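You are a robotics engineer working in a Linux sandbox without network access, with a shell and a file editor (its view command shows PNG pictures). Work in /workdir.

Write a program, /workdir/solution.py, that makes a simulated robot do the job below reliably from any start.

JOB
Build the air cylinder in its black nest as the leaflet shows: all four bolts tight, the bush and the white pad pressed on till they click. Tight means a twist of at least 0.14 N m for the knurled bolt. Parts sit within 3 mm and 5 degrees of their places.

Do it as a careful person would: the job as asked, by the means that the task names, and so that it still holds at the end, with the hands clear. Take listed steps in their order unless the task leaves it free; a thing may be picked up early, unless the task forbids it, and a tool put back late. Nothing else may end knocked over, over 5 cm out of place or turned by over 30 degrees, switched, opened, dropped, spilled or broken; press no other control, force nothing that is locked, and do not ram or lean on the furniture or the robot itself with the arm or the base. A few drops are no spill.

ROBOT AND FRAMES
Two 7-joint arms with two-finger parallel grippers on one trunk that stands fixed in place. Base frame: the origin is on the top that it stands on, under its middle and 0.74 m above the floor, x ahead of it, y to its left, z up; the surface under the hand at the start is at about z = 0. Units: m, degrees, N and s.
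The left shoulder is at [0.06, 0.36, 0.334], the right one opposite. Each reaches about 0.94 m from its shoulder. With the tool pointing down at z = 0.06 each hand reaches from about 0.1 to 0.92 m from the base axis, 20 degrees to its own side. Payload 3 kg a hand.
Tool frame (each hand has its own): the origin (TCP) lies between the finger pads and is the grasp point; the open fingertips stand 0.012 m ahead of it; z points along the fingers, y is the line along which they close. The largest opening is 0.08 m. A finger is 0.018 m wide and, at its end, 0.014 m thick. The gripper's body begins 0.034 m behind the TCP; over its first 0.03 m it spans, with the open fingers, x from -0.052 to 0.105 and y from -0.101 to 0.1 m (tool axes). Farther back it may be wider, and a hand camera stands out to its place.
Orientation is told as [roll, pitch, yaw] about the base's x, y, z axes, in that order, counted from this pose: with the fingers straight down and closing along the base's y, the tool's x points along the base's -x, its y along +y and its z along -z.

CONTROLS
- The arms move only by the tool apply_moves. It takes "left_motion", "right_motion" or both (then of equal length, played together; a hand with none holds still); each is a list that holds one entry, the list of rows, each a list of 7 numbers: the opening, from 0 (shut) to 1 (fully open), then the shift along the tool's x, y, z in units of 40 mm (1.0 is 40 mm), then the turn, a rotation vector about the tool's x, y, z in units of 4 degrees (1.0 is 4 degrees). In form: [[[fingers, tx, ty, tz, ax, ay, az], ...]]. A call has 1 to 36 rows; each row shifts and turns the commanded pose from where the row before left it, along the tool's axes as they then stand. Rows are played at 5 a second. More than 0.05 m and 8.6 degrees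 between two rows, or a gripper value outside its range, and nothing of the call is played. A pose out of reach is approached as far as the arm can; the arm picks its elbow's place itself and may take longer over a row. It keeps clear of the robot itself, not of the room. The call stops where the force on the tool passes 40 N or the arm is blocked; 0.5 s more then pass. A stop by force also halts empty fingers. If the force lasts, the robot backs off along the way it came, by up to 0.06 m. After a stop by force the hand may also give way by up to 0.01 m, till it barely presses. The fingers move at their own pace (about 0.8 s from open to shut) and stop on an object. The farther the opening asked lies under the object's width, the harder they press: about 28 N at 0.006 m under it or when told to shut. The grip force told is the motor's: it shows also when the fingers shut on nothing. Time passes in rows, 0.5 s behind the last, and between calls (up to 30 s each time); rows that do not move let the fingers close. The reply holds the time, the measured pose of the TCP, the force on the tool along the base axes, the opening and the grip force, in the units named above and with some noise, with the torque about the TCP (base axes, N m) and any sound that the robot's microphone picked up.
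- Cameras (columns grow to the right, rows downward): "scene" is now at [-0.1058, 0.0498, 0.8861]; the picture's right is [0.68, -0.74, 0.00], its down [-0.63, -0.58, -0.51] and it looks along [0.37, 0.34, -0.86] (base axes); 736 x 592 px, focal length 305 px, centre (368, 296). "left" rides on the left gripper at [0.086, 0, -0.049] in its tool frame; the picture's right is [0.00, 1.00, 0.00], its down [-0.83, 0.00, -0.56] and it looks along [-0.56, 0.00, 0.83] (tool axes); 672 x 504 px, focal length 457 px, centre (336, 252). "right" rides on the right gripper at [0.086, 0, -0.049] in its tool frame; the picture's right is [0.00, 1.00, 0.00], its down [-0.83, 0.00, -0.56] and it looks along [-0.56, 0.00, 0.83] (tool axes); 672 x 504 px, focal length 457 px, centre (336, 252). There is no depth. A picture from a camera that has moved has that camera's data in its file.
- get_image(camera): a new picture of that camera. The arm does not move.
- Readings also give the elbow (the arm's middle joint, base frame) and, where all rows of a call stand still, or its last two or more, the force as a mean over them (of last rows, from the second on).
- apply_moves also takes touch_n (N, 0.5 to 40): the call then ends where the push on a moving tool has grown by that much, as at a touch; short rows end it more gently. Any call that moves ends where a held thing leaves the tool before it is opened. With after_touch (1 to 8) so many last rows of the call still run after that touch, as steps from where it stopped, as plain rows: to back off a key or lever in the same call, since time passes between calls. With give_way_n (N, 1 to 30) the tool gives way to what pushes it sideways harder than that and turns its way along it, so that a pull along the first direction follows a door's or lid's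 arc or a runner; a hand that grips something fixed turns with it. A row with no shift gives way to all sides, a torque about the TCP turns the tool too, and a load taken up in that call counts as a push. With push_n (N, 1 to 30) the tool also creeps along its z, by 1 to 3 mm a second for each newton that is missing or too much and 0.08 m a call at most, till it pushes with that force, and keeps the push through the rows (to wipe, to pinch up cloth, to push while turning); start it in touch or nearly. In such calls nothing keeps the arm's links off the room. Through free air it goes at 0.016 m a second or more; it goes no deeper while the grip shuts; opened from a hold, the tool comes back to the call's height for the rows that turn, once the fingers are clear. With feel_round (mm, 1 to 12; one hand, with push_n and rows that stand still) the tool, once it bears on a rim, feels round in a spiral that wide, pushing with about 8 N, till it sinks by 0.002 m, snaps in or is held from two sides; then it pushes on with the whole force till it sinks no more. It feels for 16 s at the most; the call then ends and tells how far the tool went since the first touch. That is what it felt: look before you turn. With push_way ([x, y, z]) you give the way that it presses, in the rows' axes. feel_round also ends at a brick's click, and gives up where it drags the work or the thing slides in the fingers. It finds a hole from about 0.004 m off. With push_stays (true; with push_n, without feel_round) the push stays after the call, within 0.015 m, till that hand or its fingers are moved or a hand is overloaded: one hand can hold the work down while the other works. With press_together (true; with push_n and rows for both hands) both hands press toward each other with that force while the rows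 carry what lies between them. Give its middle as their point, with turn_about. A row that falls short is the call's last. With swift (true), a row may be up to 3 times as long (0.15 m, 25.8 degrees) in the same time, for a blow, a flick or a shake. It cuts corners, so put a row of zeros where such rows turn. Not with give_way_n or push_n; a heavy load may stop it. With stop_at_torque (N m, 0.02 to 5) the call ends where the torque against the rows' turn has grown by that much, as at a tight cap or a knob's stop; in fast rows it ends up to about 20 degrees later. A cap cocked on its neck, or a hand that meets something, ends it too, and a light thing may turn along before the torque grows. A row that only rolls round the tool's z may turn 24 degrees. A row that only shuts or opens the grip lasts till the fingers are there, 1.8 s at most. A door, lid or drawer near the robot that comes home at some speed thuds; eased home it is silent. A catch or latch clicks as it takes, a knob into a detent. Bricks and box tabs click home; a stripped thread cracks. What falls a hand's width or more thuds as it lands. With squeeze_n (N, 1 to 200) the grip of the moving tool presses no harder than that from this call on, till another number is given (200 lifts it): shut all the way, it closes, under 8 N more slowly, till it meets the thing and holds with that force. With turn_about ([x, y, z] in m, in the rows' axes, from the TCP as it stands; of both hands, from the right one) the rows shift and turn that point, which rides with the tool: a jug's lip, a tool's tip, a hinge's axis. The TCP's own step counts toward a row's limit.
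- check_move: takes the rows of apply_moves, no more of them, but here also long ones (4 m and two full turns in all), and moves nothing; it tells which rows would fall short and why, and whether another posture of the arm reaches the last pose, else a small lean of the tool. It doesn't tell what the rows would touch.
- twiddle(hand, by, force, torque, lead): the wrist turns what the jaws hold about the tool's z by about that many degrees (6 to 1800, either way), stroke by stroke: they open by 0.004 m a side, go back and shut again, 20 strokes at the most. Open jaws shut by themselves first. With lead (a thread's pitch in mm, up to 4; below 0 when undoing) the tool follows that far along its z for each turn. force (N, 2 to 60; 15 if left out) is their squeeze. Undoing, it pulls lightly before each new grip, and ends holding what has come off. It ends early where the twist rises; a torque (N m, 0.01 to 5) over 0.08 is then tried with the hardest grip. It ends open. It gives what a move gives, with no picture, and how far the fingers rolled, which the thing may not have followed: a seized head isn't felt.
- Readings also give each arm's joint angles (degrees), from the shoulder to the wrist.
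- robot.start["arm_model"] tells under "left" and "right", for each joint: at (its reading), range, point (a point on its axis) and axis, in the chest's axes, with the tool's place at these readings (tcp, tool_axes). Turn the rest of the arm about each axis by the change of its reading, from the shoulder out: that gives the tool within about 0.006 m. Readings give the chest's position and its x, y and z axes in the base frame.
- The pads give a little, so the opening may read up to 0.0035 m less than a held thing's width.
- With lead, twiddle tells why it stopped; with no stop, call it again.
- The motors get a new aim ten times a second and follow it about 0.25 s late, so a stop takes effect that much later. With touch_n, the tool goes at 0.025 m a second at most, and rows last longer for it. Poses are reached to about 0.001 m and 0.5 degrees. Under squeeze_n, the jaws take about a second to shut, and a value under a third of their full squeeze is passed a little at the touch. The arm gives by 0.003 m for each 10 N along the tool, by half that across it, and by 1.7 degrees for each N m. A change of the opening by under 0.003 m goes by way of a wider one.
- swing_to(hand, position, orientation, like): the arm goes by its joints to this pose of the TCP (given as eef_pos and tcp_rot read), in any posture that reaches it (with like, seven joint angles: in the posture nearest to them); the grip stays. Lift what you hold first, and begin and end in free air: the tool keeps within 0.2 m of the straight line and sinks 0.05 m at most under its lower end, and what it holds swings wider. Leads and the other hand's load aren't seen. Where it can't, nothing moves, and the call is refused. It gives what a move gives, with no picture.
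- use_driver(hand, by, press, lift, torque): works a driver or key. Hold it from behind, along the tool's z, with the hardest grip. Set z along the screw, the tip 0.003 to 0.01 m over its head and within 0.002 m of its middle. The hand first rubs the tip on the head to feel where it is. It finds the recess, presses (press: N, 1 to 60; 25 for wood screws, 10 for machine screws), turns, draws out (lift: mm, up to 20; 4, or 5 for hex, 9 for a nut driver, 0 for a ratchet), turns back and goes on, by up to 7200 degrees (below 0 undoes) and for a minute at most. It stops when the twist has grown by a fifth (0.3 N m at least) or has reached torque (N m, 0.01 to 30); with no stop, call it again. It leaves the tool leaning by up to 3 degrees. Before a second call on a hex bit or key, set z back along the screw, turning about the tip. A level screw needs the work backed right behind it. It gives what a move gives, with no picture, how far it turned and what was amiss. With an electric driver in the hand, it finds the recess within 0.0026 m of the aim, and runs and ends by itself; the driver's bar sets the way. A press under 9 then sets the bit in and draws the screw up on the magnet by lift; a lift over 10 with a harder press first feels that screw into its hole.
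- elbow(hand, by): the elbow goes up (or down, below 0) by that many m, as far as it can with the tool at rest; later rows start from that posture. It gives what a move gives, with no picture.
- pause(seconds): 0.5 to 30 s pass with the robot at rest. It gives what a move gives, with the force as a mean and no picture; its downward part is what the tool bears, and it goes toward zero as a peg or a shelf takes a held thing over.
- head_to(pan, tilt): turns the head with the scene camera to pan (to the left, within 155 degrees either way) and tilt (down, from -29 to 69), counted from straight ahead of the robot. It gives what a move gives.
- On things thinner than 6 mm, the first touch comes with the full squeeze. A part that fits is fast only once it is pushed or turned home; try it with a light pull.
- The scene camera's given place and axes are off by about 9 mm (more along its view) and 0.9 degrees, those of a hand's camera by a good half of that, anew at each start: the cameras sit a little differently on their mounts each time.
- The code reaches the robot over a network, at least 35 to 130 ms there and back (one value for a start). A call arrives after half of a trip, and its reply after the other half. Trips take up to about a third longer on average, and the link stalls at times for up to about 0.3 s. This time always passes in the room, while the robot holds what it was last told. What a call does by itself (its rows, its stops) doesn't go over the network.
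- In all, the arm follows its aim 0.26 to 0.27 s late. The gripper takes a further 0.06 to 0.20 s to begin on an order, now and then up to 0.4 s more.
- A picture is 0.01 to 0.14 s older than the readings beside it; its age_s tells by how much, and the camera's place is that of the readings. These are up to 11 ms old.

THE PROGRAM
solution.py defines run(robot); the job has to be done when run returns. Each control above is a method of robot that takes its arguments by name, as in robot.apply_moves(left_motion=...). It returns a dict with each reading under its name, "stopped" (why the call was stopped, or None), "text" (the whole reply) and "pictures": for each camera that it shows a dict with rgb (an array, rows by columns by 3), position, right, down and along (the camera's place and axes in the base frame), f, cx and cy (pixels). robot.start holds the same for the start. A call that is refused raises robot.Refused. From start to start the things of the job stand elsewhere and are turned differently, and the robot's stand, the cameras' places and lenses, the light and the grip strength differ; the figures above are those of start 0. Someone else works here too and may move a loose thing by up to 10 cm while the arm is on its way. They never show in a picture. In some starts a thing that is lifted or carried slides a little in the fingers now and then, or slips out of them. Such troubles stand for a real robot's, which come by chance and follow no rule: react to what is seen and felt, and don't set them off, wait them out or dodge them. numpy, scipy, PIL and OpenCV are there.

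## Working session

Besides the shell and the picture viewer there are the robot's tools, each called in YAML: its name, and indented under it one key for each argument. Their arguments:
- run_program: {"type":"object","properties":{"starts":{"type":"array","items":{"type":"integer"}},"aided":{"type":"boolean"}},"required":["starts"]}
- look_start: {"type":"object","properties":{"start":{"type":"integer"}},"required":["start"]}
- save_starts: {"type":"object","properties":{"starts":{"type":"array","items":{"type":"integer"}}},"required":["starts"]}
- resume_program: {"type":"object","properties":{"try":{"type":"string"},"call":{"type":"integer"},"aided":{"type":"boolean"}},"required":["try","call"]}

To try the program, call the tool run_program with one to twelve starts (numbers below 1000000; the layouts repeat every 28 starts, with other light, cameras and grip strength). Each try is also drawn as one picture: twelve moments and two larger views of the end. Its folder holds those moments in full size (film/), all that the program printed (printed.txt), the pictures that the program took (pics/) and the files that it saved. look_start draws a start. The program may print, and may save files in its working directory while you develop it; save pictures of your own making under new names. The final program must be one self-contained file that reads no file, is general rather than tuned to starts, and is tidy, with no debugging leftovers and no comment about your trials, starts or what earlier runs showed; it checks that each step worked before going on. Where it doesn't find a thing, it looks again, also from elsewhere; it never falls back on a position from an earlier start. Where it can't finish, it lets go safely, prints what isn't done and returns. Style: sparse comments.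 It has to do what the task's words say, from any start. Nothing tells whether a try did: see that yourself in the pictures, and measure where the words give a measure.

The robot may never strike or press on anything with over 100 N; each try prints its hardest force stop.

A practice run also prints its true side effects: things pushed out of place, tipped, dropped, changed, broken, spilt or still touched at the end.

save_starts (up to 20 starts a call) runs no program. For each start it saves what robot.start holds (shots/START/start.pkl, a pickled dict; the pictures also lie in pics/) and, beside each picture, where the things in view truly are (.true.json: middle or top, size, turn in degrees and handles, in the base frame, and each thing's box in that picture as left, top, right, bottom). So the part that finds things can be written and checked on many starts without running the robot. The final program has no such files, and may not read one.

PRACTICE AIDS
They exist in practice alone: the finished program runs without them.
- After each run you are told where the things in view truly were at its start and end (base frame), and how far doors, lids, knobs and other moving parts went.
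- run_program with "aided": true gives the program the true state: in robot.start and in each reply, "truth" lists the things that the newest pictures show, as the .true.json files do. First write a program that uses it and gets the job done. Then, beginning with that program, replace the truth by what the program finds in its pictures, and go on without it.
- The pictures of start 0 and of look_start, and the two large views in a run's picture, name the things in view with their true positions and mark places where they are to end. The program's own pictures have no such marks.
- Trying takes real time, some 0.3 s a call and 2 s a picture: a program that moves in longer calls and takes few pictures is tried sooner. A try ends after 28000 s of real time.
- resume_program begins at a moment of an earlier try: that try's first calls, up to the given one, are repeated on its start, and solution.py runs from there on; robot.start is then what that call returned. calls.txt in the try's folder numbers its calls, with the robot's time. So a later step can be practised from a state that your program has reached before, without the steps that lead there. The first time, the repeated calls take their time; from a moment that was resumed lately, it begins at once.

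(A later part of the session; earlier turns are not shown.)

```bash
cd /workdir && cat src/00_head.py src/30_shapes.py src/40_view.py
```

```text
"""Builds the air cylinder in its nest, in the leaflet's order.

Lengths are in metres and angles in degrees, in the robot's base frame unless said otherwise.
"""
import itertools
from collections import Counter
from contextlib import suppress
from dataclasses import dataclass, replace
from functools import cache, cached_property, partial

import cv2
import numpy as np
from scipy import ndimage
from scipy.spatial.transform import Rotation

MM = 0.001
UP = np.array([0.0, 0.0, 1.0])
HANDS = ("left", "right")


class Trouble(Exception):
    """A step did not work."""


class Dropped(Trouble):
    """The hand has lost its part."""


class Missing(Trouble):
    """A thing cannot be found, or not be got at."""


def vec(*values):
    return np.hstack(values).astype(float)


def norm(v, axis=-1):
    return np.linalg.norm(v, axis=axis)


def unit(v):
    return v / np.maximum(norm(v)[..., None], 1e-12)


def batches(rows, size):
    return [rows[k:k + size] for k in range(0, len(rows), size)]


def wrap(angle, period=360.0):
    return (angle + period / 2) % period - period / 2


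def rz(angle):
    a = np.radians(angle)
    c, s, o = np.cos(a), np.sin(a), np.zeros_like(a)
    return np.stack([c, -s, o, s, c, o, o, o, o + 1], -1).reshape(np.shape(a) + (3, 3))


def ry(angle):
    a = np.radians(angle)
    c, s, o = np.cos(a), np.sin(a), np.zeros_like(a)
    return np.stack([c, o, s, o, o + 1, o, -s, o, c], -1).reshape(np.shape(a) + (3, 3))


def turned(rotvec):
    return Rotation.from_rotvec(rotvec, degrees=True).as_matrix()


def turn_of(R):
    return Rotation.from_matrix(R).as_rotvec(degrees=True)


def turn_onto(start, goal):
    return Rotation.align_vectors(goal, start)[0].as_matrix()


DOWN = np.diag([-1.0, 1.0, -1.0])


def tool_axes(yaw, pitch=0.0):
    return rz(yaw) @ ry(pitch) @ DOWN


# ---------------------------------------------------------------- the things' shapes

CORNERS = np.array([[1, 1], [-1, -1], [1, -1], [-1, 1]])
BOLT_HOLES = 21.5 * CORNERS


@dataclass
class Solid:
    """A rectangle grown by a radius that changes with the height; a cylinder if the rectangle is a point."""
    radii: np.ndarray
    heights: np.ndarray
    at: np.ndarray
    half: np.ndarray

    def holds(self, points, skin):
        off = np.abs(points[..., :2] - self.at) - self.half
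        aside = norm(np.maximum(off, 0)) + np.minimum(off.max(-1), 0)
        z = points[..., 2]
        return ((aside < np.interp(z, self.heights, self.radii) + skin)
                & (z > self.heights[0] - skin) & (z < self.heights[-1] + skin))

    def rims(self):
        """Points of the level edges, each followed by the edge's direction."""
        found = []
        for r, z in zip(self.radii, self.heights):
            if not self.half.any():
                for a in np.linspace(0, 2 * np.pi, 4 * int(4 + r / MM / 2), endpoint=False):
                    found.append(vec(self.at + r * vec(np.cos(a), np.sin(a)), z, -np.sin(a), np.cos(a), 0))
                continue
            for out, side in itertools.product(np.eye(2), (1, -1)):
                along = out[::-1]
                for s in np.linspace(-0.9, 0.9, int(self.half @ along / MM / 2) + 2):
                    offset = side * out * (self.half + r) + s * along * self.half
                    found.append(vec(self.at + offset, z, along, 0))
        return found

    def flanks(self, eye):
        """The same for the upright edges, or for a round solid's outlines as seen from a point."""
        found = []
        to_eye = eye[:2] - self.at
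        for k in np.nonzero((np.diff(self.heights) > 3 * MM) & (np.diff(self.radii) == 0))[0]:
            r, low, high = self.radii[k], *self.heights[k:k + 2]
            if self.half.any():
                feet = [corner * (self.half + r * out) for corner in CORNERS for out in np.eye(2) if r]
            else:
                angles = np.arctan2(to_eye[1], to_eye[0]) + vec(1, -1) * np.arccos(min(r / norm(to_eye), 1))
                feet = [r * vec(np.cos(a), np.sin(a)) for a in angles if norm(to_eye) > 1.5 * r]
            for z in np.linspace(low, high, int(np.sqrt((high - low) / MM) * 2) + 3)[1:-1]:
                found += [(*(self.at + foot), z, 0, 0, 1) for foot in feet]
        return found


def solid(*profile, at=(0, 0), half=(0, 0)):
    """From (radius, height) pairs, going up, in mm."""
    return Solid(*np.transpose(profile) * MM, vec(at) * MM, vec(half) * MM)


class Shape:
    def __init__(self, bodies, hollows=(), rims=None):
        self.bodies, self.hollows = bodies, hollows
        self.height = max(s.heights[-1] for s in bodies)
        self.radius = max(norm(np.abs(s.at) + s.half) + s.radii.max() for s in bodies)
        self.is_square = bool(bodies[0].half.any())
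        self.rims = np.array(rims or [row for s in (*bodies, *hollows) for row in s.rims()])

    def holds(self, points, depth=0.03 * MM):
        inside = np.any([s.holds(points, -depth) for s in self.bodies], 0)
        for s in self.hollows:
            inside[inside] = ~s.holds(points[inside], depth)
        return inside


SHAPES = {
    "nest": Shape([solid((0, 0), (0, 7.7), half=(47.8, 57.7)),
                   *[solid((0, 8), (0, 18), at=at, half=half) for at, half in (
                       ((34.2, 0), (2.8, 29)), ((0, 34.2), (29, 2.8)), ((0, -34.2), (29, 2.8)),
                       ((-33.4, 20), (2, 9)), ((-33.4, -20), (2, 9)))]]),
    "rear head": Shape([solid((2, 0), (2, 24), half=(27, 27)), solid((0, 7), (0, 17), at=(-36.5, 0), half=(7.5, 5))],
                       [solid((13.3, 14.2), (13.3, 17.2), (14.1, 18), (19.3, 18), (19.3, 22.5), (20.8, 24)),
                        *[solid((3.1, 4), (3.1, 21.7), (5.4, 24), at=at) for at in BOLT_HOLES]]),
    "cushion ring": Shape([solid((12.1, 0), (13.1, 1), (13.1, 9), (12.1, 10))], [solid((5, 0), (5, 10))]),
    "barrel": Shape([solid((18.4, 0), (19, 0.6), (19, 69.4), (18.4, 70))],
                    [solid((17, 0), (16, 1), (16, 69), (17, 70))]),
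    "piston": Shape([solid((13.6, 0), (15.5, 1.9), (15.5, 5.5), (15.5, 8.7), (15.5, 13.5), (5, 13.6), (5, 110.6),
                           (3.6, 112))]),
    "magnet ring": Shape([solid((13.3, 0), (13.9, 0.6), (13.9, 8.7), (13.4, 9.2))],
                         [solid((6.45, 0), (5.45, 1), (5.45, 8.2), (6.45, 9.2))]),
    "spring": Shape([solid((11, 2), (11, 38))]),
    "front head": Shape([solid((2, 0), (2, 22), half=(27, 27))],
                        [solid((20.8, 0), (19.3, 1.5), (19.3, 6), (9.2, 6), (8.2, 7), (8.2, 21), (9.2, 22)),
                         *[solid((3.3, 0), (3.3, 20.9), (4.45, 22), at=at) for at in BOLT_HOLES]]),
    "bush": Shape([solid((6.8, 0), (8, 1.2), (8, 12.8), (12, 12.8), (12, 20.8), (11.6, 21.2))],
                  [solid((5.35, 0), (5.35, 20.8), (5.75, 21.2))]),
    "bolt": Shape([solid((2.2, 0), (2.9, 0.8), (2.9, 22), (2.9, 94), (5.75, 94), (5.75, 107), (8.85, 107.2),
                         (8.85, 121.1), (8, 122))]),
    "wiper ring": Shape([solid((8.95, 0), (9.9, 1), (9.9, 8), (8.95, 9))],
                        [solid((6.2, 0), (5.2, 1), (5.2, 8), (6.2, 9))]),
    "pad": Shape([solid((10.4, 0), (11, 0.6), (11, 18.5), (8.5, 21))], [solid((6.2, 0), (5.2, 1), (5.2, 12))]),
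    "bolt block": Shape([solid((0, 0), (0, 55), half=(85, 18))]),
    "leaflet": Shape([solid((0, 0), (0, 4), at=(4, 0), half=(4, LEAFLET_WIDTH / MM / 2))]),
    "pads": Shape([solid((0, 0), (0, 1))], rims=[
        *[vec(MM * vec(9, y, z), 0, 0, 1) for y in (-54.35, -49.4, 49.4, 54.35) for z in np.linspace(2, 7.5, 8)],
        *[vec(MM * vec(9, side * y, 9.75), 0, 1, 0) for side in (1, -1) for y in np.linspace(44, 52, 8)]]),
}
REVERSIBLE = ("cushion ring", "barrel", "magnet ring", "spring", "wiper ring")
LYING_TILT = dict.fromkeys(SHAPES, 90.0) | {"piston": 96.0, "bush": 71.0, "bolt": 86.8}


@dataclass(eq=False)
class Thing:
    """A shape at a place: the middle of its foot, and its axes."""
    kind: str
    at: np.ndarray
    axes: np.ndarray

    @property
    def shape(self):
        return SHAPES[self.kind]

    @property
    def axis(self):
        return self.axes[:, 2]

    @property
    def middle(self):
        return self.at + self.axis * self.shape.height / 2

    @property
    def top(self):
        return self.at + self.axis * self.shape.height

    @property
    def yaw(self):
        return np.degrees(np.arctan2(-self.axes[0, 1], self.axes[1, 1]))

    @property
    def tilt(self):
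        return round(np.degrees(np.arctan2(norm(self.axis[:2]), self.axis[2])), 3)

    @property
    def rims(self):
        return self.at + self.shape.rims[:, :3] @ self.axes.T

    @property
    def floor(self):
        return self.rims[:, 2].min() if self.tilt else self.at[2]

    @property
    def is_fallen(self):
        return self.tilt > 8

    @property
    def is_low(self):
        return self.shape.height < 0.03

    @property
    def symmetry(self):
        """The least turn about the vertical that leaves it as it is; 0 if any does."""
        if abs(self.axis[2]) < 0.99:
            return 180 if self.kind in REVERSIBLE and abs(self.tilt - 90) < 1 else 360
        return {"front head": 90}.get(self.kind, 360 * self.shape.is_square)

    @property
    def size(self):
        return np.hypot(self.shape.radius, self.shape.height / 2)

    def local(self, points):
        return (points - self.at) @ self.axes

    def shifted(self, shift):
        return replace(self, at=self.at + shift)

    def moved(self, twist):
        """Shifted, and turned about its middle by a rotation vector."""
        turn = turned(twist[3:])
        return Thing(self.kind, self.middle + twist[:3] + turn @ (self.at - self.middle), turn @ self.axes)

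    def blocks(self):
        if self.is_fallen:
            low, high = np.percentile(self.rims @ rz(self.yaw), (0, 100), axis=0)
            return [block(rz(self.yaw) @ (low + high) / 2, high[2], (high - low)[:2] / 2, 0, self.yaw)]
        return [block(self.at + self.axes @ vec(s.at, z), self.at[2] + z, s.half, r, self.yaw)
                for s in self.shape.bodies for k, (r, z) in enumerate(zip(s.radii, s.heights))
                if (s.radii[k + 1:] < r).all()]

    def balls(self):
        """Balls that cover it."""
        body = self.shape.bodies[0]
        if self.shape.is_square:
            points, radii = self.shape.rims[::3, :3], 5 * MM
        else:
            heights = np.linspace(0, self.shape.height, int(self.shape.height / 0.012) + 2)
            rings = np.interp(heights, body.heights, body.radii)[:, None, None] * rz(np.arange(0, 360, 45))[:, 0]
            points, radii = (rings + heights[:, None, None] * UP).reshape(-1, 3), 2 * MM
        return np.c_[self.at + points @ self.axes.T, np.full(len(points), radii)]

    def clashes(self, others):
        return any(self.shape.holds(self.local(other.rims), 3.5 * MM).any() for other in others)

    def carried(self, at, axes):
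        """From a tool's frame into the base frame."""
        return Thing(self.kind, at + axes @ self.at, axes @ self.axes)

    def in_tool(self, at, axes):
        return Thing(self.kind, (self.at - at) @ axes, axes.T @ self.axes)

    def edges(self, eye):
        rows = np.vstack([self.shape.rims, *[row for s in self.shape.bodies for row in s.flanks(self.local(eye))]])
        return self.at + rows[:, :3] @ self.axes.T, rows[:, 3:] @ self.axes.T

    def hides(self, points, eye):
        ray, to_middle = unit(eye - points), self.middle - points
        nearest = (to_middle * ray).sum(-1)
        chord = np.sqrt(np.maximum(self.size ** 2 - (to_middle ** 2).sum(-1) + nearest ** 2, 0))
        first, last = np.maximum(nearest - chord, 0), nearest + chord
        hit = last > first
        if not hit.any():
            return hit
        along = first[hit, None] + (last - first)[hit, None] * np.linspace(0.02, 1, 48) ** 1.6
        hit[hit] = self.shape.holds(self.local(points[hit, None] + along[..., None] * ray[hit, None])).any(-1)
        return hit


def blocks_of(things):
    return [block for thing in things for block in thing.blocks()]


def standing(kind, xy, yaw=0.0, z=0.0):
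    return Thing(kind, vec(xy[:2], z), rz(yaw))


def resting(kind, xy, yaw, tilt, floor=0.0):
    """Tipped over toward that yaw, with its middle over a place."""
    thing = Thing(kind, np.zeros(3), rz(yaw) @ ry(tilt))
    return replace(thing, at=vec(xy[:2] - thing.middle[:2], floor - thing.floor))


# ---------------------------------------------------------------- pictures

LENS_DOUBT = vec(4 * MM, 4 * MM, 7 * MM, 0.4, 0.4, 0.4)
FINGER = MM * np.array([[x, y, z] for x in (-11, 11) for y, z in ((-2, 13), (15, 13), (-2, -22), (29, -22))])
WOOD_TINT = vec(0.25, -0.44, 4.5)
COLOURS = {
    "wood": [((-0.1, 0.11), (-0.24, 0.17), (-1.3, 0.8)), ((0, 0.18), (-0.42, 0), (-1.4, -0.35))],
    "blue": ((-3, -0.55), (0.6, 3), (-3, 3)),
    "yellow": ((-0.15, 0.12), (-3, -0.55), (-1, 3)),
    "green": ((-3, -0.3), (-3, -0.04), (-1.6, 3)),
    "copper": ((0.05, 0.45), (-0.8, -0.2), (-1.6, 3)),
    "red": ((0.45, 3), (-0.1, 1), (-3, 3)),
    "light": ((-0.36, -0.13), (0.2, 0.6), (-0.45, 3)),
    "dark": ((-0.36, -0.09), (0.18, 0.65), (-4, -0.3)),
}


def grid(xs, ys, step, z=0.0):
    x, y = np.meshgrid(np.arange(*xs, step), np.arange(*ys, step), indexing="ij")
    return np.stack([x, y, np.full_like(x, z)], -1)


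class View:
    """A hand camera's picture. Its lens, shared by all that camera's views, holds the mount's error:
    a shift and a turn in the camera's axes."""

    def __init__(self, picture, lens, opening, balls):
        self.rgb = np.ascontiguousarray(picture["rgb"])
        self.tones = np.sqrt(np.float32(self.rgb) + 10)
        self.given_at = vec(picture["position"])
        self.given_axes = turned(turn_of(np.transpose([picture[k] for k in ("right", "down", "along")])))
        self.f, self.centre = picture["f"], vec(picture["cx"], picture["cy"]) - 0.5
        self.lens, self.opening, self.balls = lens, opening, balls
        self.tool = self.given_axes @ CAMERA_AXES.T
        self.tcp = self.given_at - self.tool @ CAMERA_AT

    @property
    def eye(self):
        return self.given_at + self.given_axes @ self.lens[:3]

    @property
    def axes(self):
        return self.given_axes @ turned(self.lens[3:])

    def project(self, points):
        seen = (points - self.eye) @ self.axes
        return seen[..., :2] / np.maximum(seen[..., 2:], MM) * self.f + self.centre

    def rays(self, pixels):
        axes = self.axes
        return unit((pixels - self.centre) / self.f @ axes[:, :2].T + axes[:, 2])

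    def sample(self, image, pixels, smooth=cv2.INTER_LINEAR):
        rows = np.float32(pixels).reshape(len(pixels), -1, 2)
        return cv2.remap(image, rows, None, smooth).reshape(pixels.shape[:-1] + image.shape[2:])

    def open_pixels(self, fingers=False):
        """Where the robot is not in the picture's way."""
        mask = np.zeros(self.rgb.shape[:2], np.uint8)
        mask[2:-2, 2:-2] = 1
        for side in () if fingers else (1, -1):
            corners = self.tcp + (FINGER + vec(0, self.opening / 2, 0)) * vec(1, side, 1) @ self.tool.T
            cv2.fillConvexPoly(mask, cv2.convexHull(np.int32(self.project(corners).round())), 0)
        eye, axes = self.eye, self.axes
        around = np.linspace(0, 2 * np.pi, 16)[:, None]
        for ball in self.balls[(self.balls[:, :3] - eye) @ axes[:, 2] > self.balls[:, 3]]:
            u = unit(np.cross(ball[:3] - eye, axes[:, 0]))
            v = unit(np.cross(ball[:3] - eye, u))
            outline = self.project(ball[:3] + ball[3] * (u * np.cos(around) + v * np.sin(around)))
            cv2.fillConvexPoly(mask, np.int32(np.clip(outline, -3e4, 3e4)), 0)
        return mask

    def shows(self, points):
        return self.sample(self.open_pixels(), self.project(points), cv2.INTER_NEAREST) > 0

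    @cached_property
    def tints(self):
        """Logarithms of red over green, blue over green and green, counted from the table's wood."""
        spots = grid((0.1, 0.42), (-0.55, 0.55), 0.005).reshape(-1, 3)
        logs = np.log(cv2.GaussianBlur(np.float32(self.rgb), (0, 0), 0.7) + 8)
        tints = logs[..., [0, 2, 1]] - logs[..., 1:2] * np.float32([1, 1, 0])
        seen = self.sample(tints, self.project(spots))[self.shows(spots)]
        seen = np.vstack([seen, tints[::40, ::40].reshape(-1, 3)])
        return tints - np.float32(np.median([WOOD_TINT, *seen[norm((seen - WOOD_TINT)[:, :2]) < 0.2]], 0))

    def colour(self, name):
        """How well each pixel has that colour, from 0 to 1."""
        shares = []
        for low, high in np.float32(COLOURS[name]).reshape(-1, 3, 2).swapaxes(1, 2):
            inside = np.minimum(self.tints - low, high - self.tints) / np.float32([0.05, 0.1, 0.3])
            shares.append(np.minimum(np.minimum(inside[..., 0], inside[..., 1]), inside[..., 2]))
        return np.clip(np.max(shares, 0) + 0.5, 0, 1)

    @cached_property
    def coils(self):
        """The spring as a filled outline."""
        green = self.colour("green")
        count, labels = cv2.connectedComponents(cv2.dilate(np.uint8(green > 0.5), np.ones((5, 5))))
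        filled = np.zeros(self.rgb.shape, np.float32)
        for k in range(1, count):
            cv2.fillConvexPoly(filled, cv2.convexHull(np.argwhere((labels == k) & (green > 0.5))[:, ::-1]), (3, 3, 3))
        return cv2.GaussianBlur(filled, (0, 0), 1)

    @cached_property
    def features(self):
        grey = np.uint8(255 * (cv2.cvtColor(self.rgb, cv2.COLOR_RGB2GRAY) / 255) ** 0.7)
        mask = cv2.erode(self.open_pixels(), np.ones((15, 15)))
        points, looks = cv2.SIFT_create(1200, enable_precise_upscale=True).detectAndCompute(grey, mask)
        return np.array([point.pt for point in points]), looks


# ---------------------------------------------------------------- fitting shapes to edges

PROBE = 0.5


class Edges:
    """The visible edge points of a thing in a view, with the picture's contrast across each of them."""

    def __init__(self, thing, view, others=(), reach=0.0):
        eye = view.eye
        points, directions = thing.edges(eye)
        mask = view.open_pixels(fingers=thing.kind == "pads")
        keep = view.sample(mask, view.project(points), cv2.INTER_NEAREST) > 0
        for other in {thing, *others}:
            keep[keep] = ~other.hides(points[keep], eye)
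        self.thing, self.view, self.points = thing, view, points[keep]
        self.pixels = view.project(self.points)
        along = unit(view.project(self.points + 0.1 * MM * directions[keep]) - self.pixels)
        self.across = along[:, ::-1] * (1, -1)
        self.count = int(reach * view.f / norm(thing.middle - eye) / PROBE) + 8
        self.contrast = np.zeros((len(self.points), 2 * self.count + 1))
        if len(self.points):
            steps = np.arange(-self.count, self.count + 1)[:, None] * PROBE
            line = self.pixels[:, None] + steps * self.across[:, None]
            image = view.coils if thing.kind == "spring" else view.tones
            colour = np.mean([view.sample(image, line + k * along[:, None]) for k in (-1.2, 0, 1.2)], 0)
            slope = norm(ndimage.gaussian_filter1d(colour, 0.6 / PROBE, axis=1, order=1)) / PROBE
            shown = ndimage.minimum_filter1d(view.sample(mask, line, cv2.INTER_NEAREST), 5, axis=1)
            self.contrast = shown * slope / (slope + 1.0)

    def slopes(self, twists):
        """How far each point goes across its edge, in pixels, under each twist of the thing."""
        arms = self.points - self.thing.middle
        shifts = twists[:, None, :3] + np.cross(np.radians(twists[:, None, 3:]), arms)
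        return ((self.view.project(self.points + 0.01 * shifts) - self.pixels) * self.across).sum(-1).T / 0.01

    def support(self, offsets):
        """Summed contrast for each column of offsets."""
        index = np.clip(np.round(offsets / PROBE).astype(int) + self.count, 0, 2 * self.count)
        return np.take_along_axis(self.contrast, index, 1).sum(0)

    def nearest(self, offsets, width):
        """The offset of the edge that the picture shows near each given one, and its weight."""
        left, here, right = self.contrast[:, :-2], self.contrast[:, 1:-1], self.contrast[:, 2:]
        bend = np.minimum(left - 2 * here + right, -1e-9)
        places = (np.arange(1 - self.count, self.count) + (left - right) / bend / 2) * PROBE
        weight = (here > left) * (here >= right) * here ** 2 / (1 + ((places - offsets[:, None]) / width) ** 2) ** 2
        best = np.arange(len(weight)), weight.argmax(1)
        return places[best], weight[best]


def twists(shifts=(), turns=()):
    return np.array([vec(shift, 0, 0, 0) for shift in shifts] + [vec(0, 0, 0, turn) for turn in turns])


def level(shift, turn=0.0):
    """The ways in which a standing thing may be off."""
    return twists(shift * np.eye(3)[:2], [turn * UP] * bool(turn))


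def fit(thing, views, doubts, others=(), searched=3):
    """The thing where its edges match the pictures best, and their mean contrast there.

    Doubts are twists that span how far it may be off; the first few are searched through."""
    spans = norm(doubts[:, :3]) + np.radians(norm(doubts[:, 3:])) * thing.size
    seen = [Edges(thing, view, others, norm(spans)) for view in views]
    seen = [edges for edges in seen if len(edges.points) > 8]
    if not seen:
        return thing, 0.0
    slopes = [edges.slopes(doubts) for edges in seen]
    pixels = np.percentile(np.abs(np.vstack(slopes)), 90, axis=0)[:searched]
    counts = np.ceil(pixels / max(0.7, (np.prod(2 * pixels + 1) / 15000) ** (1 / len(pixels)))).astype(int)
    axes = [np.linspace(-1, 1, 2 * n + 1) for n in counts] + [[0.0]] * (len(doubts) - len(counts))
    trials = np.reshape(np.meshgrid(*axes), (len(doubts), -1)).T
    support = [sum(edges.support(J @ some.T) for edges, J in zip(seen, slopes)) for some in batches(trials, 1000)]
    x = trials[np.hstack(support).argmax()]
    for _ in range(2):
        guess = thing.moved(x @ doubts)
        seen = [Edges(guess, edges.view, others, 0) for edges in seen]
        slopes = [edges.slopes(doubts) for edges in seen]
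        J, step = np.vstack(slopes), np.zeros(len(x))
        for width in (2.0, 1.5, 1.2, 1.0, 1.0):
            found, weight = np.hstack([edges.nearest(part @ step, width) for edges, part in zip(seen, slopes)])
            step = np.linalg.solve(J.T * weight @ J + np.eye(len(x)), J.T * weight @ found - x)
        x = x + step
    return thing.moved(x @ doubts), float(np.sqrt(weight).sum() / max(len(weight), 1))


def swivelled(bolt, view):
    """A held bolt, turned between the pads to where its bright thread shows."""
    across = view.tool[:, 1]
    face = 2.9 * unit(np.cross(np.cross(bolt.axis, view.eye - bolt.at), bolt.axis))
    points = bolt.at - view.tcp + MM * (face + grid((-9, 32), (-4, 4.1), 1.0)[..., :2] @ [bolt.axis, across])
    turns = turned(np.outer(np.arange(-15, 15, 0.25), across))
    light = view.sample(view.tones, view.project(view.tcp + points @ turns[:, None]))[..., 2].max(-1)
    merit = light[:, 10:-10].mean(1) - np.maximum(light[:, :9].mean(1), light[:, -9:].mean(1))
    return bolt.shifted(-view.tcp).carried(view.tcp, turns[merit.argmax()].T)


def fit_held(held, view, others):
    """A held part as a view shows it. It counts as having slid only if that matches clearly better."""
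    def match(guess, shift, turn, handicap):
        doubts = twists([shift * x, shift * z, 0.4 * MM * y], [turn * y, lean * x, 0.4 * z])[[0, 3, 1, 4, 2, 5]]
        doubts[:, :3] += np.cross(np.radians(doubts[:, 3:]), guess.middle - view.tcp)
        seen, contrast = fit(guess, [view], doubts, others, searched=4)
        merits.setdefault(seen, contrast - handicap * (2 if held.kind == "spring" else 1))

    (x, y, z), merits = view.tool.T, {}
    slack, lean = {"bolt": (1.3, 2.6), "piston": (0.4, 1.2)}.get(held.kind, (0.4, 0.4))
    for freedom in (slack * MM, lean, 0), (4 * MM, 5, 0.08), (9 * MM, 16, 0.14):
        match(held, *freedom)
    for drop in np.arange(4, HOLDS[held.kind][0], 4) * MM:
        match(held.shifted(-drop * UP), 2.5 * MM, 4, 0.1)
    if held.kind == "bolt":
        match(swivelled(max(merits, key=merits.get), view), slack * MM, lean, -0.02)
    return max(merits, key=merits.get)


# ---------------------------------------------------------------- calibrating the hand cameras

PAD_DOUBT = MM * np.array([[5], [6], [1.5]])


def pads_in(view):
    """The open fingers' tips and the light stripes beside their pads."""
    return Thing("pads", view.tcp, view.tool)


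def matched_pixels(a, b):
    if min(len(a.features[0]), len(b.features[0])) < 2:
        return np.zeros((2, 0, 2))
    pairs = [(m.queryIdx, m.trainIdx) for m, second in cv2.BFMatcher().knnMatch(a.features[1], b.features[1], k=2)
             if m.distance < 0.75 * second.distance]
    i, j = np.reshape(pairs, (-1, 2)).astype(int).T
    return np.array([a.features[0][i], b.features[0][j]])


def ray_misses(a, b, pixels):
    base, first, second = unit(b.eye - a.eye), a.rays(pixels[0]), b.rays(pixels[1])
    across = np.cross(base, first), np.cross(base, second)
    return (across[0] * second).sum(1) / np.hypot(norm(across[0]), norm(across[1])) * a.f


def adjust(lenses, pairs, scales, marks=()):
    """One round of robust least squares on the lenses."""
    found = [edges.nearest(np.zeros(len(edges.points)), 2.0)[0] for edges in marks]

    def errors(x):
        for lens, values in zip(lenses, x.reshape(-1, 6)):
            lens[:] = values * LENS_DOUBT
        return np.hstack([ray_misses(*pair) for pair in pairs] + [
            ((edges.view.project(edges.points) - edges.pixels) * edges.across).sum(1) - offsets
            for edges, offsets in zip(marks, found)])

    x = (np.array(lenses) / LENS_DOUBT).ravel()
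    error, step = errors(x), np.zeros(len(x))
    J = np.transpose([errors(x + change / 100) - error for change in np.eye(len(x))]) * 100
    for scale in np.repeat(scales, 6):
        weight = 8 * scale ** 2 / (scale ** 2 + (error + J @ step) ** 2) ** 2
        step = -np.linalg.solve(J.T * weight @ J + np.eye(len(x)), J.T * weight @ error + x)
    errors(x + step)


def calibrate(views, lenses):
    """Sets the lenses so that rays to shared features meet and the pads show where they are."""
    pairs = [(a, b, matched_pixels(a, b)) for a, b in itertools.combinations(views, 2) if norm(a.eye - b.eye) > 0.02]
    adjust(lenses, pairs, (12, 6, 3, 1.5))
    adjust(lenses, pairs, (2, 1))
    for lens in lenses:
        lens[:3] += np.median([
            (view.tcp - fit(pads_in(view), [view], twists(PAD_DOUBT * view.given_axes.T))[0].at) @ view.given_axes
            for view in views if view.lens is lens], 0)
    for _ in range(2):
        adjust(lenses, pairs, (2, 1), [Edges(pads_in(view), view) for view in views])
```

```bash
cd /workdir && cat src/50_find.py
```

```text
# ---------------------------------------------------------------- finding things

# Each kind's colour, the height in mm at which its outline is sought, and the yaws to try.
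LOOKS = {
    "leaflet": ("light", 3, np.arange(-10, 11)),
    "nest": ("dark", 7, np.arange(-90, 90, 6)),
    "rear head": ("blue", 23, np.arange(0, 90, 6)),
    "front head": ("light", 21, np.arange(0, 90, 6)),
    "bolt": ("dark", 121, [0]),
    "cushion ring": ("yellow", 9, [0]),
    "wiper ring": ("red", 8, [0]),
    "spring": ("green", 30, [0]),
    "bush": ("copper", 20, [0]),
    "magnet ring": ("dark", 8, [0]),
    "pad": ("light", 20, [0]),
    "barrel": ("light", 69, [0]),
    "piston": ("light", 13, [0]),
}
BOLT_FOOT, BOLT_HEAD = 6 * MM, 0.114
CELL, COARSE = 1.5 * MM, 2.5 * MM


def unhidden(view, ignored):
    """Pixels that show neither the robot nor one of some things."""
    mask = view.open_pixels()
    for thing in ignored:
        points = thing.balls()[:, :3]
        points += 3 * MM * unit(points - thing.middle)
        if thing.kind == "leaflet":
            face = grid((0, 1.01), (-0.51, 0.52), 0.034)[..., [0, 1, 0]].reshape(-1, 3)
            points = thing.at + face * (LEAFLET_LEAN * LEAFLET_HEIGHT, LEAFLET_WIDTH, LEAFLET_HEIGHT) @ thing.axes.T
        points = points[(points - view.eye) @ view.axes[:, 2] > 0.02]
        if len(points):
            cv2.fillConvexPoly(mask, cv2.convexHull(np.int32(view.project(points))), 0)
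    return mask


def colour_share(views, name, points, ignored=()):
    """The share of the views that have the colour at each point."""
    total, count = np.zeros((2, *points.shape[:-1]), np.float32)
    for view in views:
        pixels = view.project(points)
        shown = view.sample(unhidden(view, ignored), pixels, cv2.INTER_NEAREST)
        total += shown * view.sample(view.colour(name), pixels)
        count += shown
    return total / np.maximum(count, min(len(views), 3) / 2 + 0.5)


def stencil(kind, yaw):
    """Weights that add up a colour inside the kind's outline and take it off around the outline."""
    shape = SHAPES[kind]
    reach = (int(shape.radius / CELL) + 5) * CELL
    points = grid((-reach, reach + CELL / 2), (-reach, reach + CELL / 2), CELL, LOOKS[kind][1] * MM) @ rz(yaw)
    face, outline = shape.holds(points), shape.bodies[0].holds(points, 0)
    around = ndimage.binary_dilation(outline, iterations=4) & ~outline
    return np.float32(face / face.sum() - around / around.sum())


def candidates(kind, views, xs, ys, leaflets, others, count=3):
    """Places within a range where a standing thing of that kind seems to be, as (merit, thing), best first."""
    (colour, height, yaws), foot = LOOKS[kind], BOLT_FOOT * (kind == "bolt")
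    points = grid(xs, ys, CELL, foot + height * MM)
    share = colour_share(views, colour, points, leaflets)
    response, best_yaw = np.zeros((2, *share.shape))
    for yaw in yaws:
        this = cv2.filter2D(share, -1, stencil(kind, yaw))
        best_yaw[this > response] = yaw
        response = np.maximum(response, this)
    for other in others:
        response[other.shape.bodies[0].holds(other.local(points) * (1, 1, 0), 5 * MM)] = 0
    found = []
    while len(found) < count and response.max() > 0.12:
        peak = np.unravel_index(response.argmax(), response.shape)
        turns = {"nest": (0, 180), "rear head": (0, 90, 180, 270)}.get(kind, (0,))
        guesses = [standing(kind, points[peak], best_yaw[peak] + turn, foot) for turn in turns]
        if kind == "rear head":
            port = MM * grid((-41, -31), (-4, 4.1), 1, 15)
            guesses = [max(guesses, key=lambda head: -colour_share(views, "wood", head.at + port @ head.axes.T).mean()
                           - colour_share(views, "blue", head.at + port @ head.axes.T).mean())]
        doubts = level(3 * MM, (yaws[1] - yaws[0]) * 0.7 if len(yaws) > 1 else 0)
        thing, contrast = max((fit(guess, views, doubts, others) for guess in guesses), key=lambda pair: pair[1])
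        found.append((response[peak] * contrast ** 2, thing))
        response[norm((points - thing.at)[..., :2]) < 1.5 * thing.shape.radius] = 0
    return sorted(found, key=lambda pair: -pair[0])


class Haze:
    """How much of a kind's colour the views have at each point of the space over a part of the table."""

    def __init__(self, kind, views, xs, ys, room, others):
        self.part, colour = standing(kind, (0, 0)), LOOKS[kind][0]
        self.thickest = {"bolt": BOLT_HEAD * UP, "piston": 0.007 * UP}.get(kind, self.part.middle)
        levels = np.outer(np.arange(0, 0.17, COARSE), UP)
        self.points = np.float32(grid(xs, ys, COARSE))[:, :, None] + np.float32(levels)
        alike = [other for other in others if other.kind in LOOKS and LOOKS[other.kind][0] == colour]
        slabs = [colour_share(views, colour, slab, [*room.leaflets, *alike]) for slab in batches(self.points, 24)]
        self.share = ndimage.gaussian_filter(np.concatenate(slabs) ** 2, 0.8)
        self.lumps = ndimage.gaussian_filter(self.share, 0.4 * self.part.shape.radius / COARSE)
        dense = self.lumps >= min(0.12, self.lumps.max())
        self.lumps[dense] *= np.hstack([room.gap(some, 0) > 0 for some in batches(self.points[dense, None], 5000)])

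    def peaks(self, height=None):
        lumps = self.lumps * (np.abs(self.points[..., 2] - height) <= COARSE / 2 if height else 1)
        for _ in range(3):
            if lumps.max() > max(0.4 * self.lumps.max(), 0.12):
                peak = self.points[np.unravel_index(lumps.argmax(), lumps.shape)]
                lumps[norm(self.points[:, :, 0, :2] - peak[:2]) < 2 * self.part.shape.radius] = 0
                yield vec(peak[:2], height or peak[2])

    def mean_share(self, points):
        cells = np.moveaxis(points - self.points[0, 0, 0], -1, 0) / COARSE
        return ndimage.map_coordinates(self.share, cells, order=0).mean(-1) * (cells[2].min(-1) >= -1)

    def poses(self, axes, height=None):
        """Poses with some of those axes, well apart, in which most of the part lies in its colour."""
        shape = self.part.shape
        body = np.array(shape.bodies[0].rims() if shape.is_square else self.part.balls())[:, :3] - self.thickest
        body = body[np.linspace(0, len(body) - 1, 30).astype(int)] @ axes.swapaxes(1, 2)
        steps = np.linspace(-0.6, 0.6, 11 if height else 5) * shape.radius
        for peak in self.peaks(height):
            anchors = peak + np.array(list(itertools.product(steps, steps, [0] if height else steps)))
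            merit = np.array([self.mean_share(anchor + body) for anchor in anchors])
            enough = max(0.7 * merit.max(), 0.15)
            for _ in range(9):
                i, j = np.unravel_index(merit.argmax(), merit.shape)
                if merit[i, j] > enough:
                    yield Thing(self.part.kind, anchors[i] - axes[j] @ self.thickest, axes[j])
                merit[:, axes[:, :, 2] @ axes[j, :, 2] > 0.9] = 0


def stripe(view, heads, axes):
    """How much a view shows, where each bolt's shaft would be, an even stripe that differs from both its sides."""
    points = heads[:, None] - np.linspace(0.025, 0.1, 7)[:, None] * axes[:, None]
    aside = 5.5 * MM * unit(np.cross(axes, heads - view.eye))[:, None]
    left, middle, right = (view.sample(view.tones, view.project(points + side * aside)) for side in (-1, 0, 1))
    across, along = np.minimum(norm(middle - left), norm(middle - right)), norm(np.diff(middle, axis=1))
    return (across / (across + 1)).mean(1) - (along / (along + 2)).mean(1)


def leaning_bolts(views, xs, ys, room):
    """Poses, well apart, with one end low, the head where it is dark and the shaft along a stripe."""
    random, found = np.random.default_rng(), []
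    points = (grid(xs, ys, 5 * MM)[:, :, None] + np.outer(np.arange(0.009, 0.12, 5 * MM), UP)).reshape(-1, 1, 3)
    heads = [some[colour_share(views, "dark", some, room.leaflets) > 0.6] for some in batches(points, 30000)]
    heads = (head for head in random.permutation(np.vstack(heads)) if room.gap(head[None], 0) > 5 * MM)
    directions = unit(random.normal(size=(12000, 3)))
    for head in itertools.islice(heads, 1500):
        tips = head[2] - BOLT_HEAD * directions[:, 2]
        axes = directions[(tips > -MM) & (tips < (0.1 if head[2] < 0.02 else 0.014))]
        merit = sum(stripe(view, head[None], axes) for view in views)
        found += [(merit[k], np.linspace(head - BOLT_HEAD * axes[k], head, 8)) for k in np.argsort(-merit)[:5]]
    kept = []
    for _, shaft in sorted(found, key=lambda pair: -pair[0]):
        if len(kept) < 8 and all(norm(shaft - other).max() > 0.012 for other in kept) and room.gap(shaft, 0) > -MM:
            kept.append(shaft)
    return [Thing("bolt", shaft[0], turn_onto(UP, shaft[-1] - shaft[0])) for shaft in kept]


def fallen_tilts(kind):
    return {LYING_TILT[kind], *([] if kind in (*REVERSIBLE, "piston", "bolt") else [90.0, 180.0])}


def fallen_candidates(kind, views, xs, ys, room, others):
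    """Poses in which a part seems to lie on the table, or to stand or lean on other things; each with a weight."""
    haze, shape = Haze(kind, views, xs, ys, room, others), SHAPES[kind]
    pace = np.degrees(6 * MM / norm(haze.part.balls()[:, :3] - haze.thickest).max())
    yaws = rz(np.arange(0, 360, pace / 2))
    spins = rz(np.arange(0, 360 if kind == "rear head" else 1, 90))
    for tilt in fallen_tilts(kind):
        for pose in haze.poses(yaws @ ry(tilt), resting(kind, (0, 0), 0, tilt).at[2] + haze.thickest @ ry(tilt)[2]):
            doubts = twists(rz(pose.yaw).T[:2] * [[4 * MM + 0.05 * shape.height], [4 * MM]], [1.5 * pace * UP])
            yield from ((fit(replace(pose, axes=pose.axes @ spin), views, doubts, others)[0], 1.0) for spin in spins)
    for pose in haze.poses(yaws):
        doubts = twists(MM * np.diag([4, 4, 10]), [pace * UP] * shape.is_square)
        yield from ((fit(replace(pose, axes=pose.axes @ spin), views, doubts, others, 4)[0], 0.9) for spin in spins)
    leans = (yaws[::2, None] @ ry(np.linspace(0, 180, int(180 / pace) + 2))).reshape(-1, 3, 3)
    for pose in leaning_bolts(views, xs, ys, room) if kind == "bolt" else haze.poses(leans):
        shifts = pose.axes.T * [[4 * MM], [4 * MM], [4 * MM + 0.05 * shape.height]]
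        doubts = twists(shifts, 1.2 * pace * pose.axes.T[:2 + shape.is_square])
        yield fit(fit(pose, views, doubts, others, 5)[0], views, doubts / 2, others, 5)[0], 0.8


def evidence(thing, views, others):
    """How much speaks for a pose, and the mean contrast of its edges."""
    seen = [Edges(thing, view, others) for view in views]
    contrast = np.sqrt(np.hstack([0, *[edges.nearest(np.zeros(len(edges.points)), 1.0)[1] for edges in seen]]))
    return (contrast - 0.2).sum(), contrast.sum() / (len(contrast) + 20)


def settled(thing):
    """The same pose, made exact where it is close to standing upright or to resting on the table."""
    axis = -thing.axis if thing.kind in REVERSIBLE and thing.tilt > 90 else thing.axis
    yaw = thing.yaw if abs(axis[2]) > 0.99 else np.degrees(np.arctan2(axis[1], axis[0]))
    for tilt in (0.0, *fallen_tilts(thing.kind)):
        rest = resting(thing.kind, thing.middle, yaw, tilt)
        if norm(rest.middle - thing.middle) + norm(rest.axis - axis) * thing.size < 4 * MM:
            return rest
    tilt = 0.0 if axis[2] > 0.99 else np.degrees(np.arctan2(norm(axis[:2]), axis[2]))
    pose = resting(thing.kind, thing.middle, yaw, tilt)
    return pose.shifted(thing.middle - pose.middle)


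def sighting(kind, views, centre, reach, room, others, seats):
    """The likeliest pose of a part near a place, with the contrast of its edges."""
    xs, ys = centre[:2, None] + (-reach, reach)
    upright = candidates(kind, views, xs, ys, room.leaflets, others)
    found = [(thing, 1.0) for _, thing in upright] + list(fallen_candidates(kind, views, xs, ys, room, others))
    found = [(thing, weight) for thing, weight in found if not thing.clashes(others)]
    found += [(fit(seat, views, level(3 * MM), others)[0], 1.2) for seat in seats]
    if not found:
        return None, 0.0
    best = max(found, key=lambda pair: evidence(pair[0], views, others)[0] * pair[1])[0]
    return settled(best), evidence(best, views, others)[1]


def is_gone(thing, view, others):
    """Whether the view shows bare wood where the thing should be."""
    reach = thing.shape.radius
    face = grid((-reach, reach), (-reach, reach), reach / 8, LOOKS[thing.kind][1] * MM)
    points = thing.at + face[thing.shape.holds(face)] @ thing.axes.T
    shown = view.shows(points)
    for other in others:
        shown[shown] = ~other.hides(points[shown], view.eye)
    return (shown.mean() > 0.7 and view.sample(view.colour("wood"), view.project(points[shown])).mean() > 0.7
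            and fit(thing, [view], level(1.5 * MM), others)[1] < 0.22)


def table_edge(views):
    """How far to the left the table's wood is seen to go."""
    points = grid((0.1, 0.45), (0.4, 1.0), 2 * MM)
    wood = sum(view.sample(view.colour("wood") * view.open_pixels(), view.project(points)) > 0.8 for view in views)
    rows = np.count_nonzero(wood, 0) > 20
    return points[0, np.argmin(np.append(rows, False)) - 1, 1] if rows[0] else 0.0


def clutter_heights(views, room):
    """For each cell of the table, how high things without a model may reach: up to where wood shows behind."""
    points = grid(*np.c_[FIELD_FROM, FIELD_TO][:2], VOXEL)
    woods = [np.uint8(view.colour("wood") > 0.5) * view.open_pixels() for view in views]
    woods = [cv2.erode(cv2.medianBlur(wood, 3), np.ones((5, 5))) for wood in woods]
    free = np.array([sum(view.sample(wood, view.project(points + z * UP), cv2.INTER_NEAREST)
                         for view, wood in zip(views, woods)) for z in np.arange(0, LEAFLET_HEIGHT, VOXEL)]) > 0
    heights = np.argmax(np.concatenate([free[:-2] & free[1:-1] & free[2:], np.ones_like(free[:1])]), 0) * VOXEL
    unseen = sum(view.sample(unhidden(view, room.leaflets), view.project(points), cv2.INTER_NEAREST)
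                 * view.shows(points + 3 * VOXEL * UP) for view in views) < 2
    x, y = points[..., 0], points[..., 1]
    gap = room.including(ARM_FEET).gap(points[..., None, :], 0)
    heights[unseen | (gap < 0.012) | (x < 0.03) | (y > room.left_wall - 0.04)] = 0
    heights[(gap < 0.05) & ~ndimage.binary_opening(heights > 0, np.ones((2, 2)))] = 0
    for leaflet in room.leaflets:
        heights[unseen & (x > leaflet.at[0]) & (y < leaflet.at[1] - LEAFLET_WIDTH - 0.05)] = LEAFLET_HEIGHT
    return heights


def clutter_field(heights):
    """Distances to the clutter. Tall things are given more room, as leads may hang from them."""
    tall = ndimage.grey_dilation(ndimage.grey_opening(heights * (heights > 0.15), size=3), size=7)
    levels = np.arange(FIELD_FROM[2], FIELD_TO[2], VOXEL)
    taken = levels < np.maximum(heights, tall)[..., None]
    return np.float32((ndimage.distance_transform_edt(~taken) - 0.6) * VOXEL)
```

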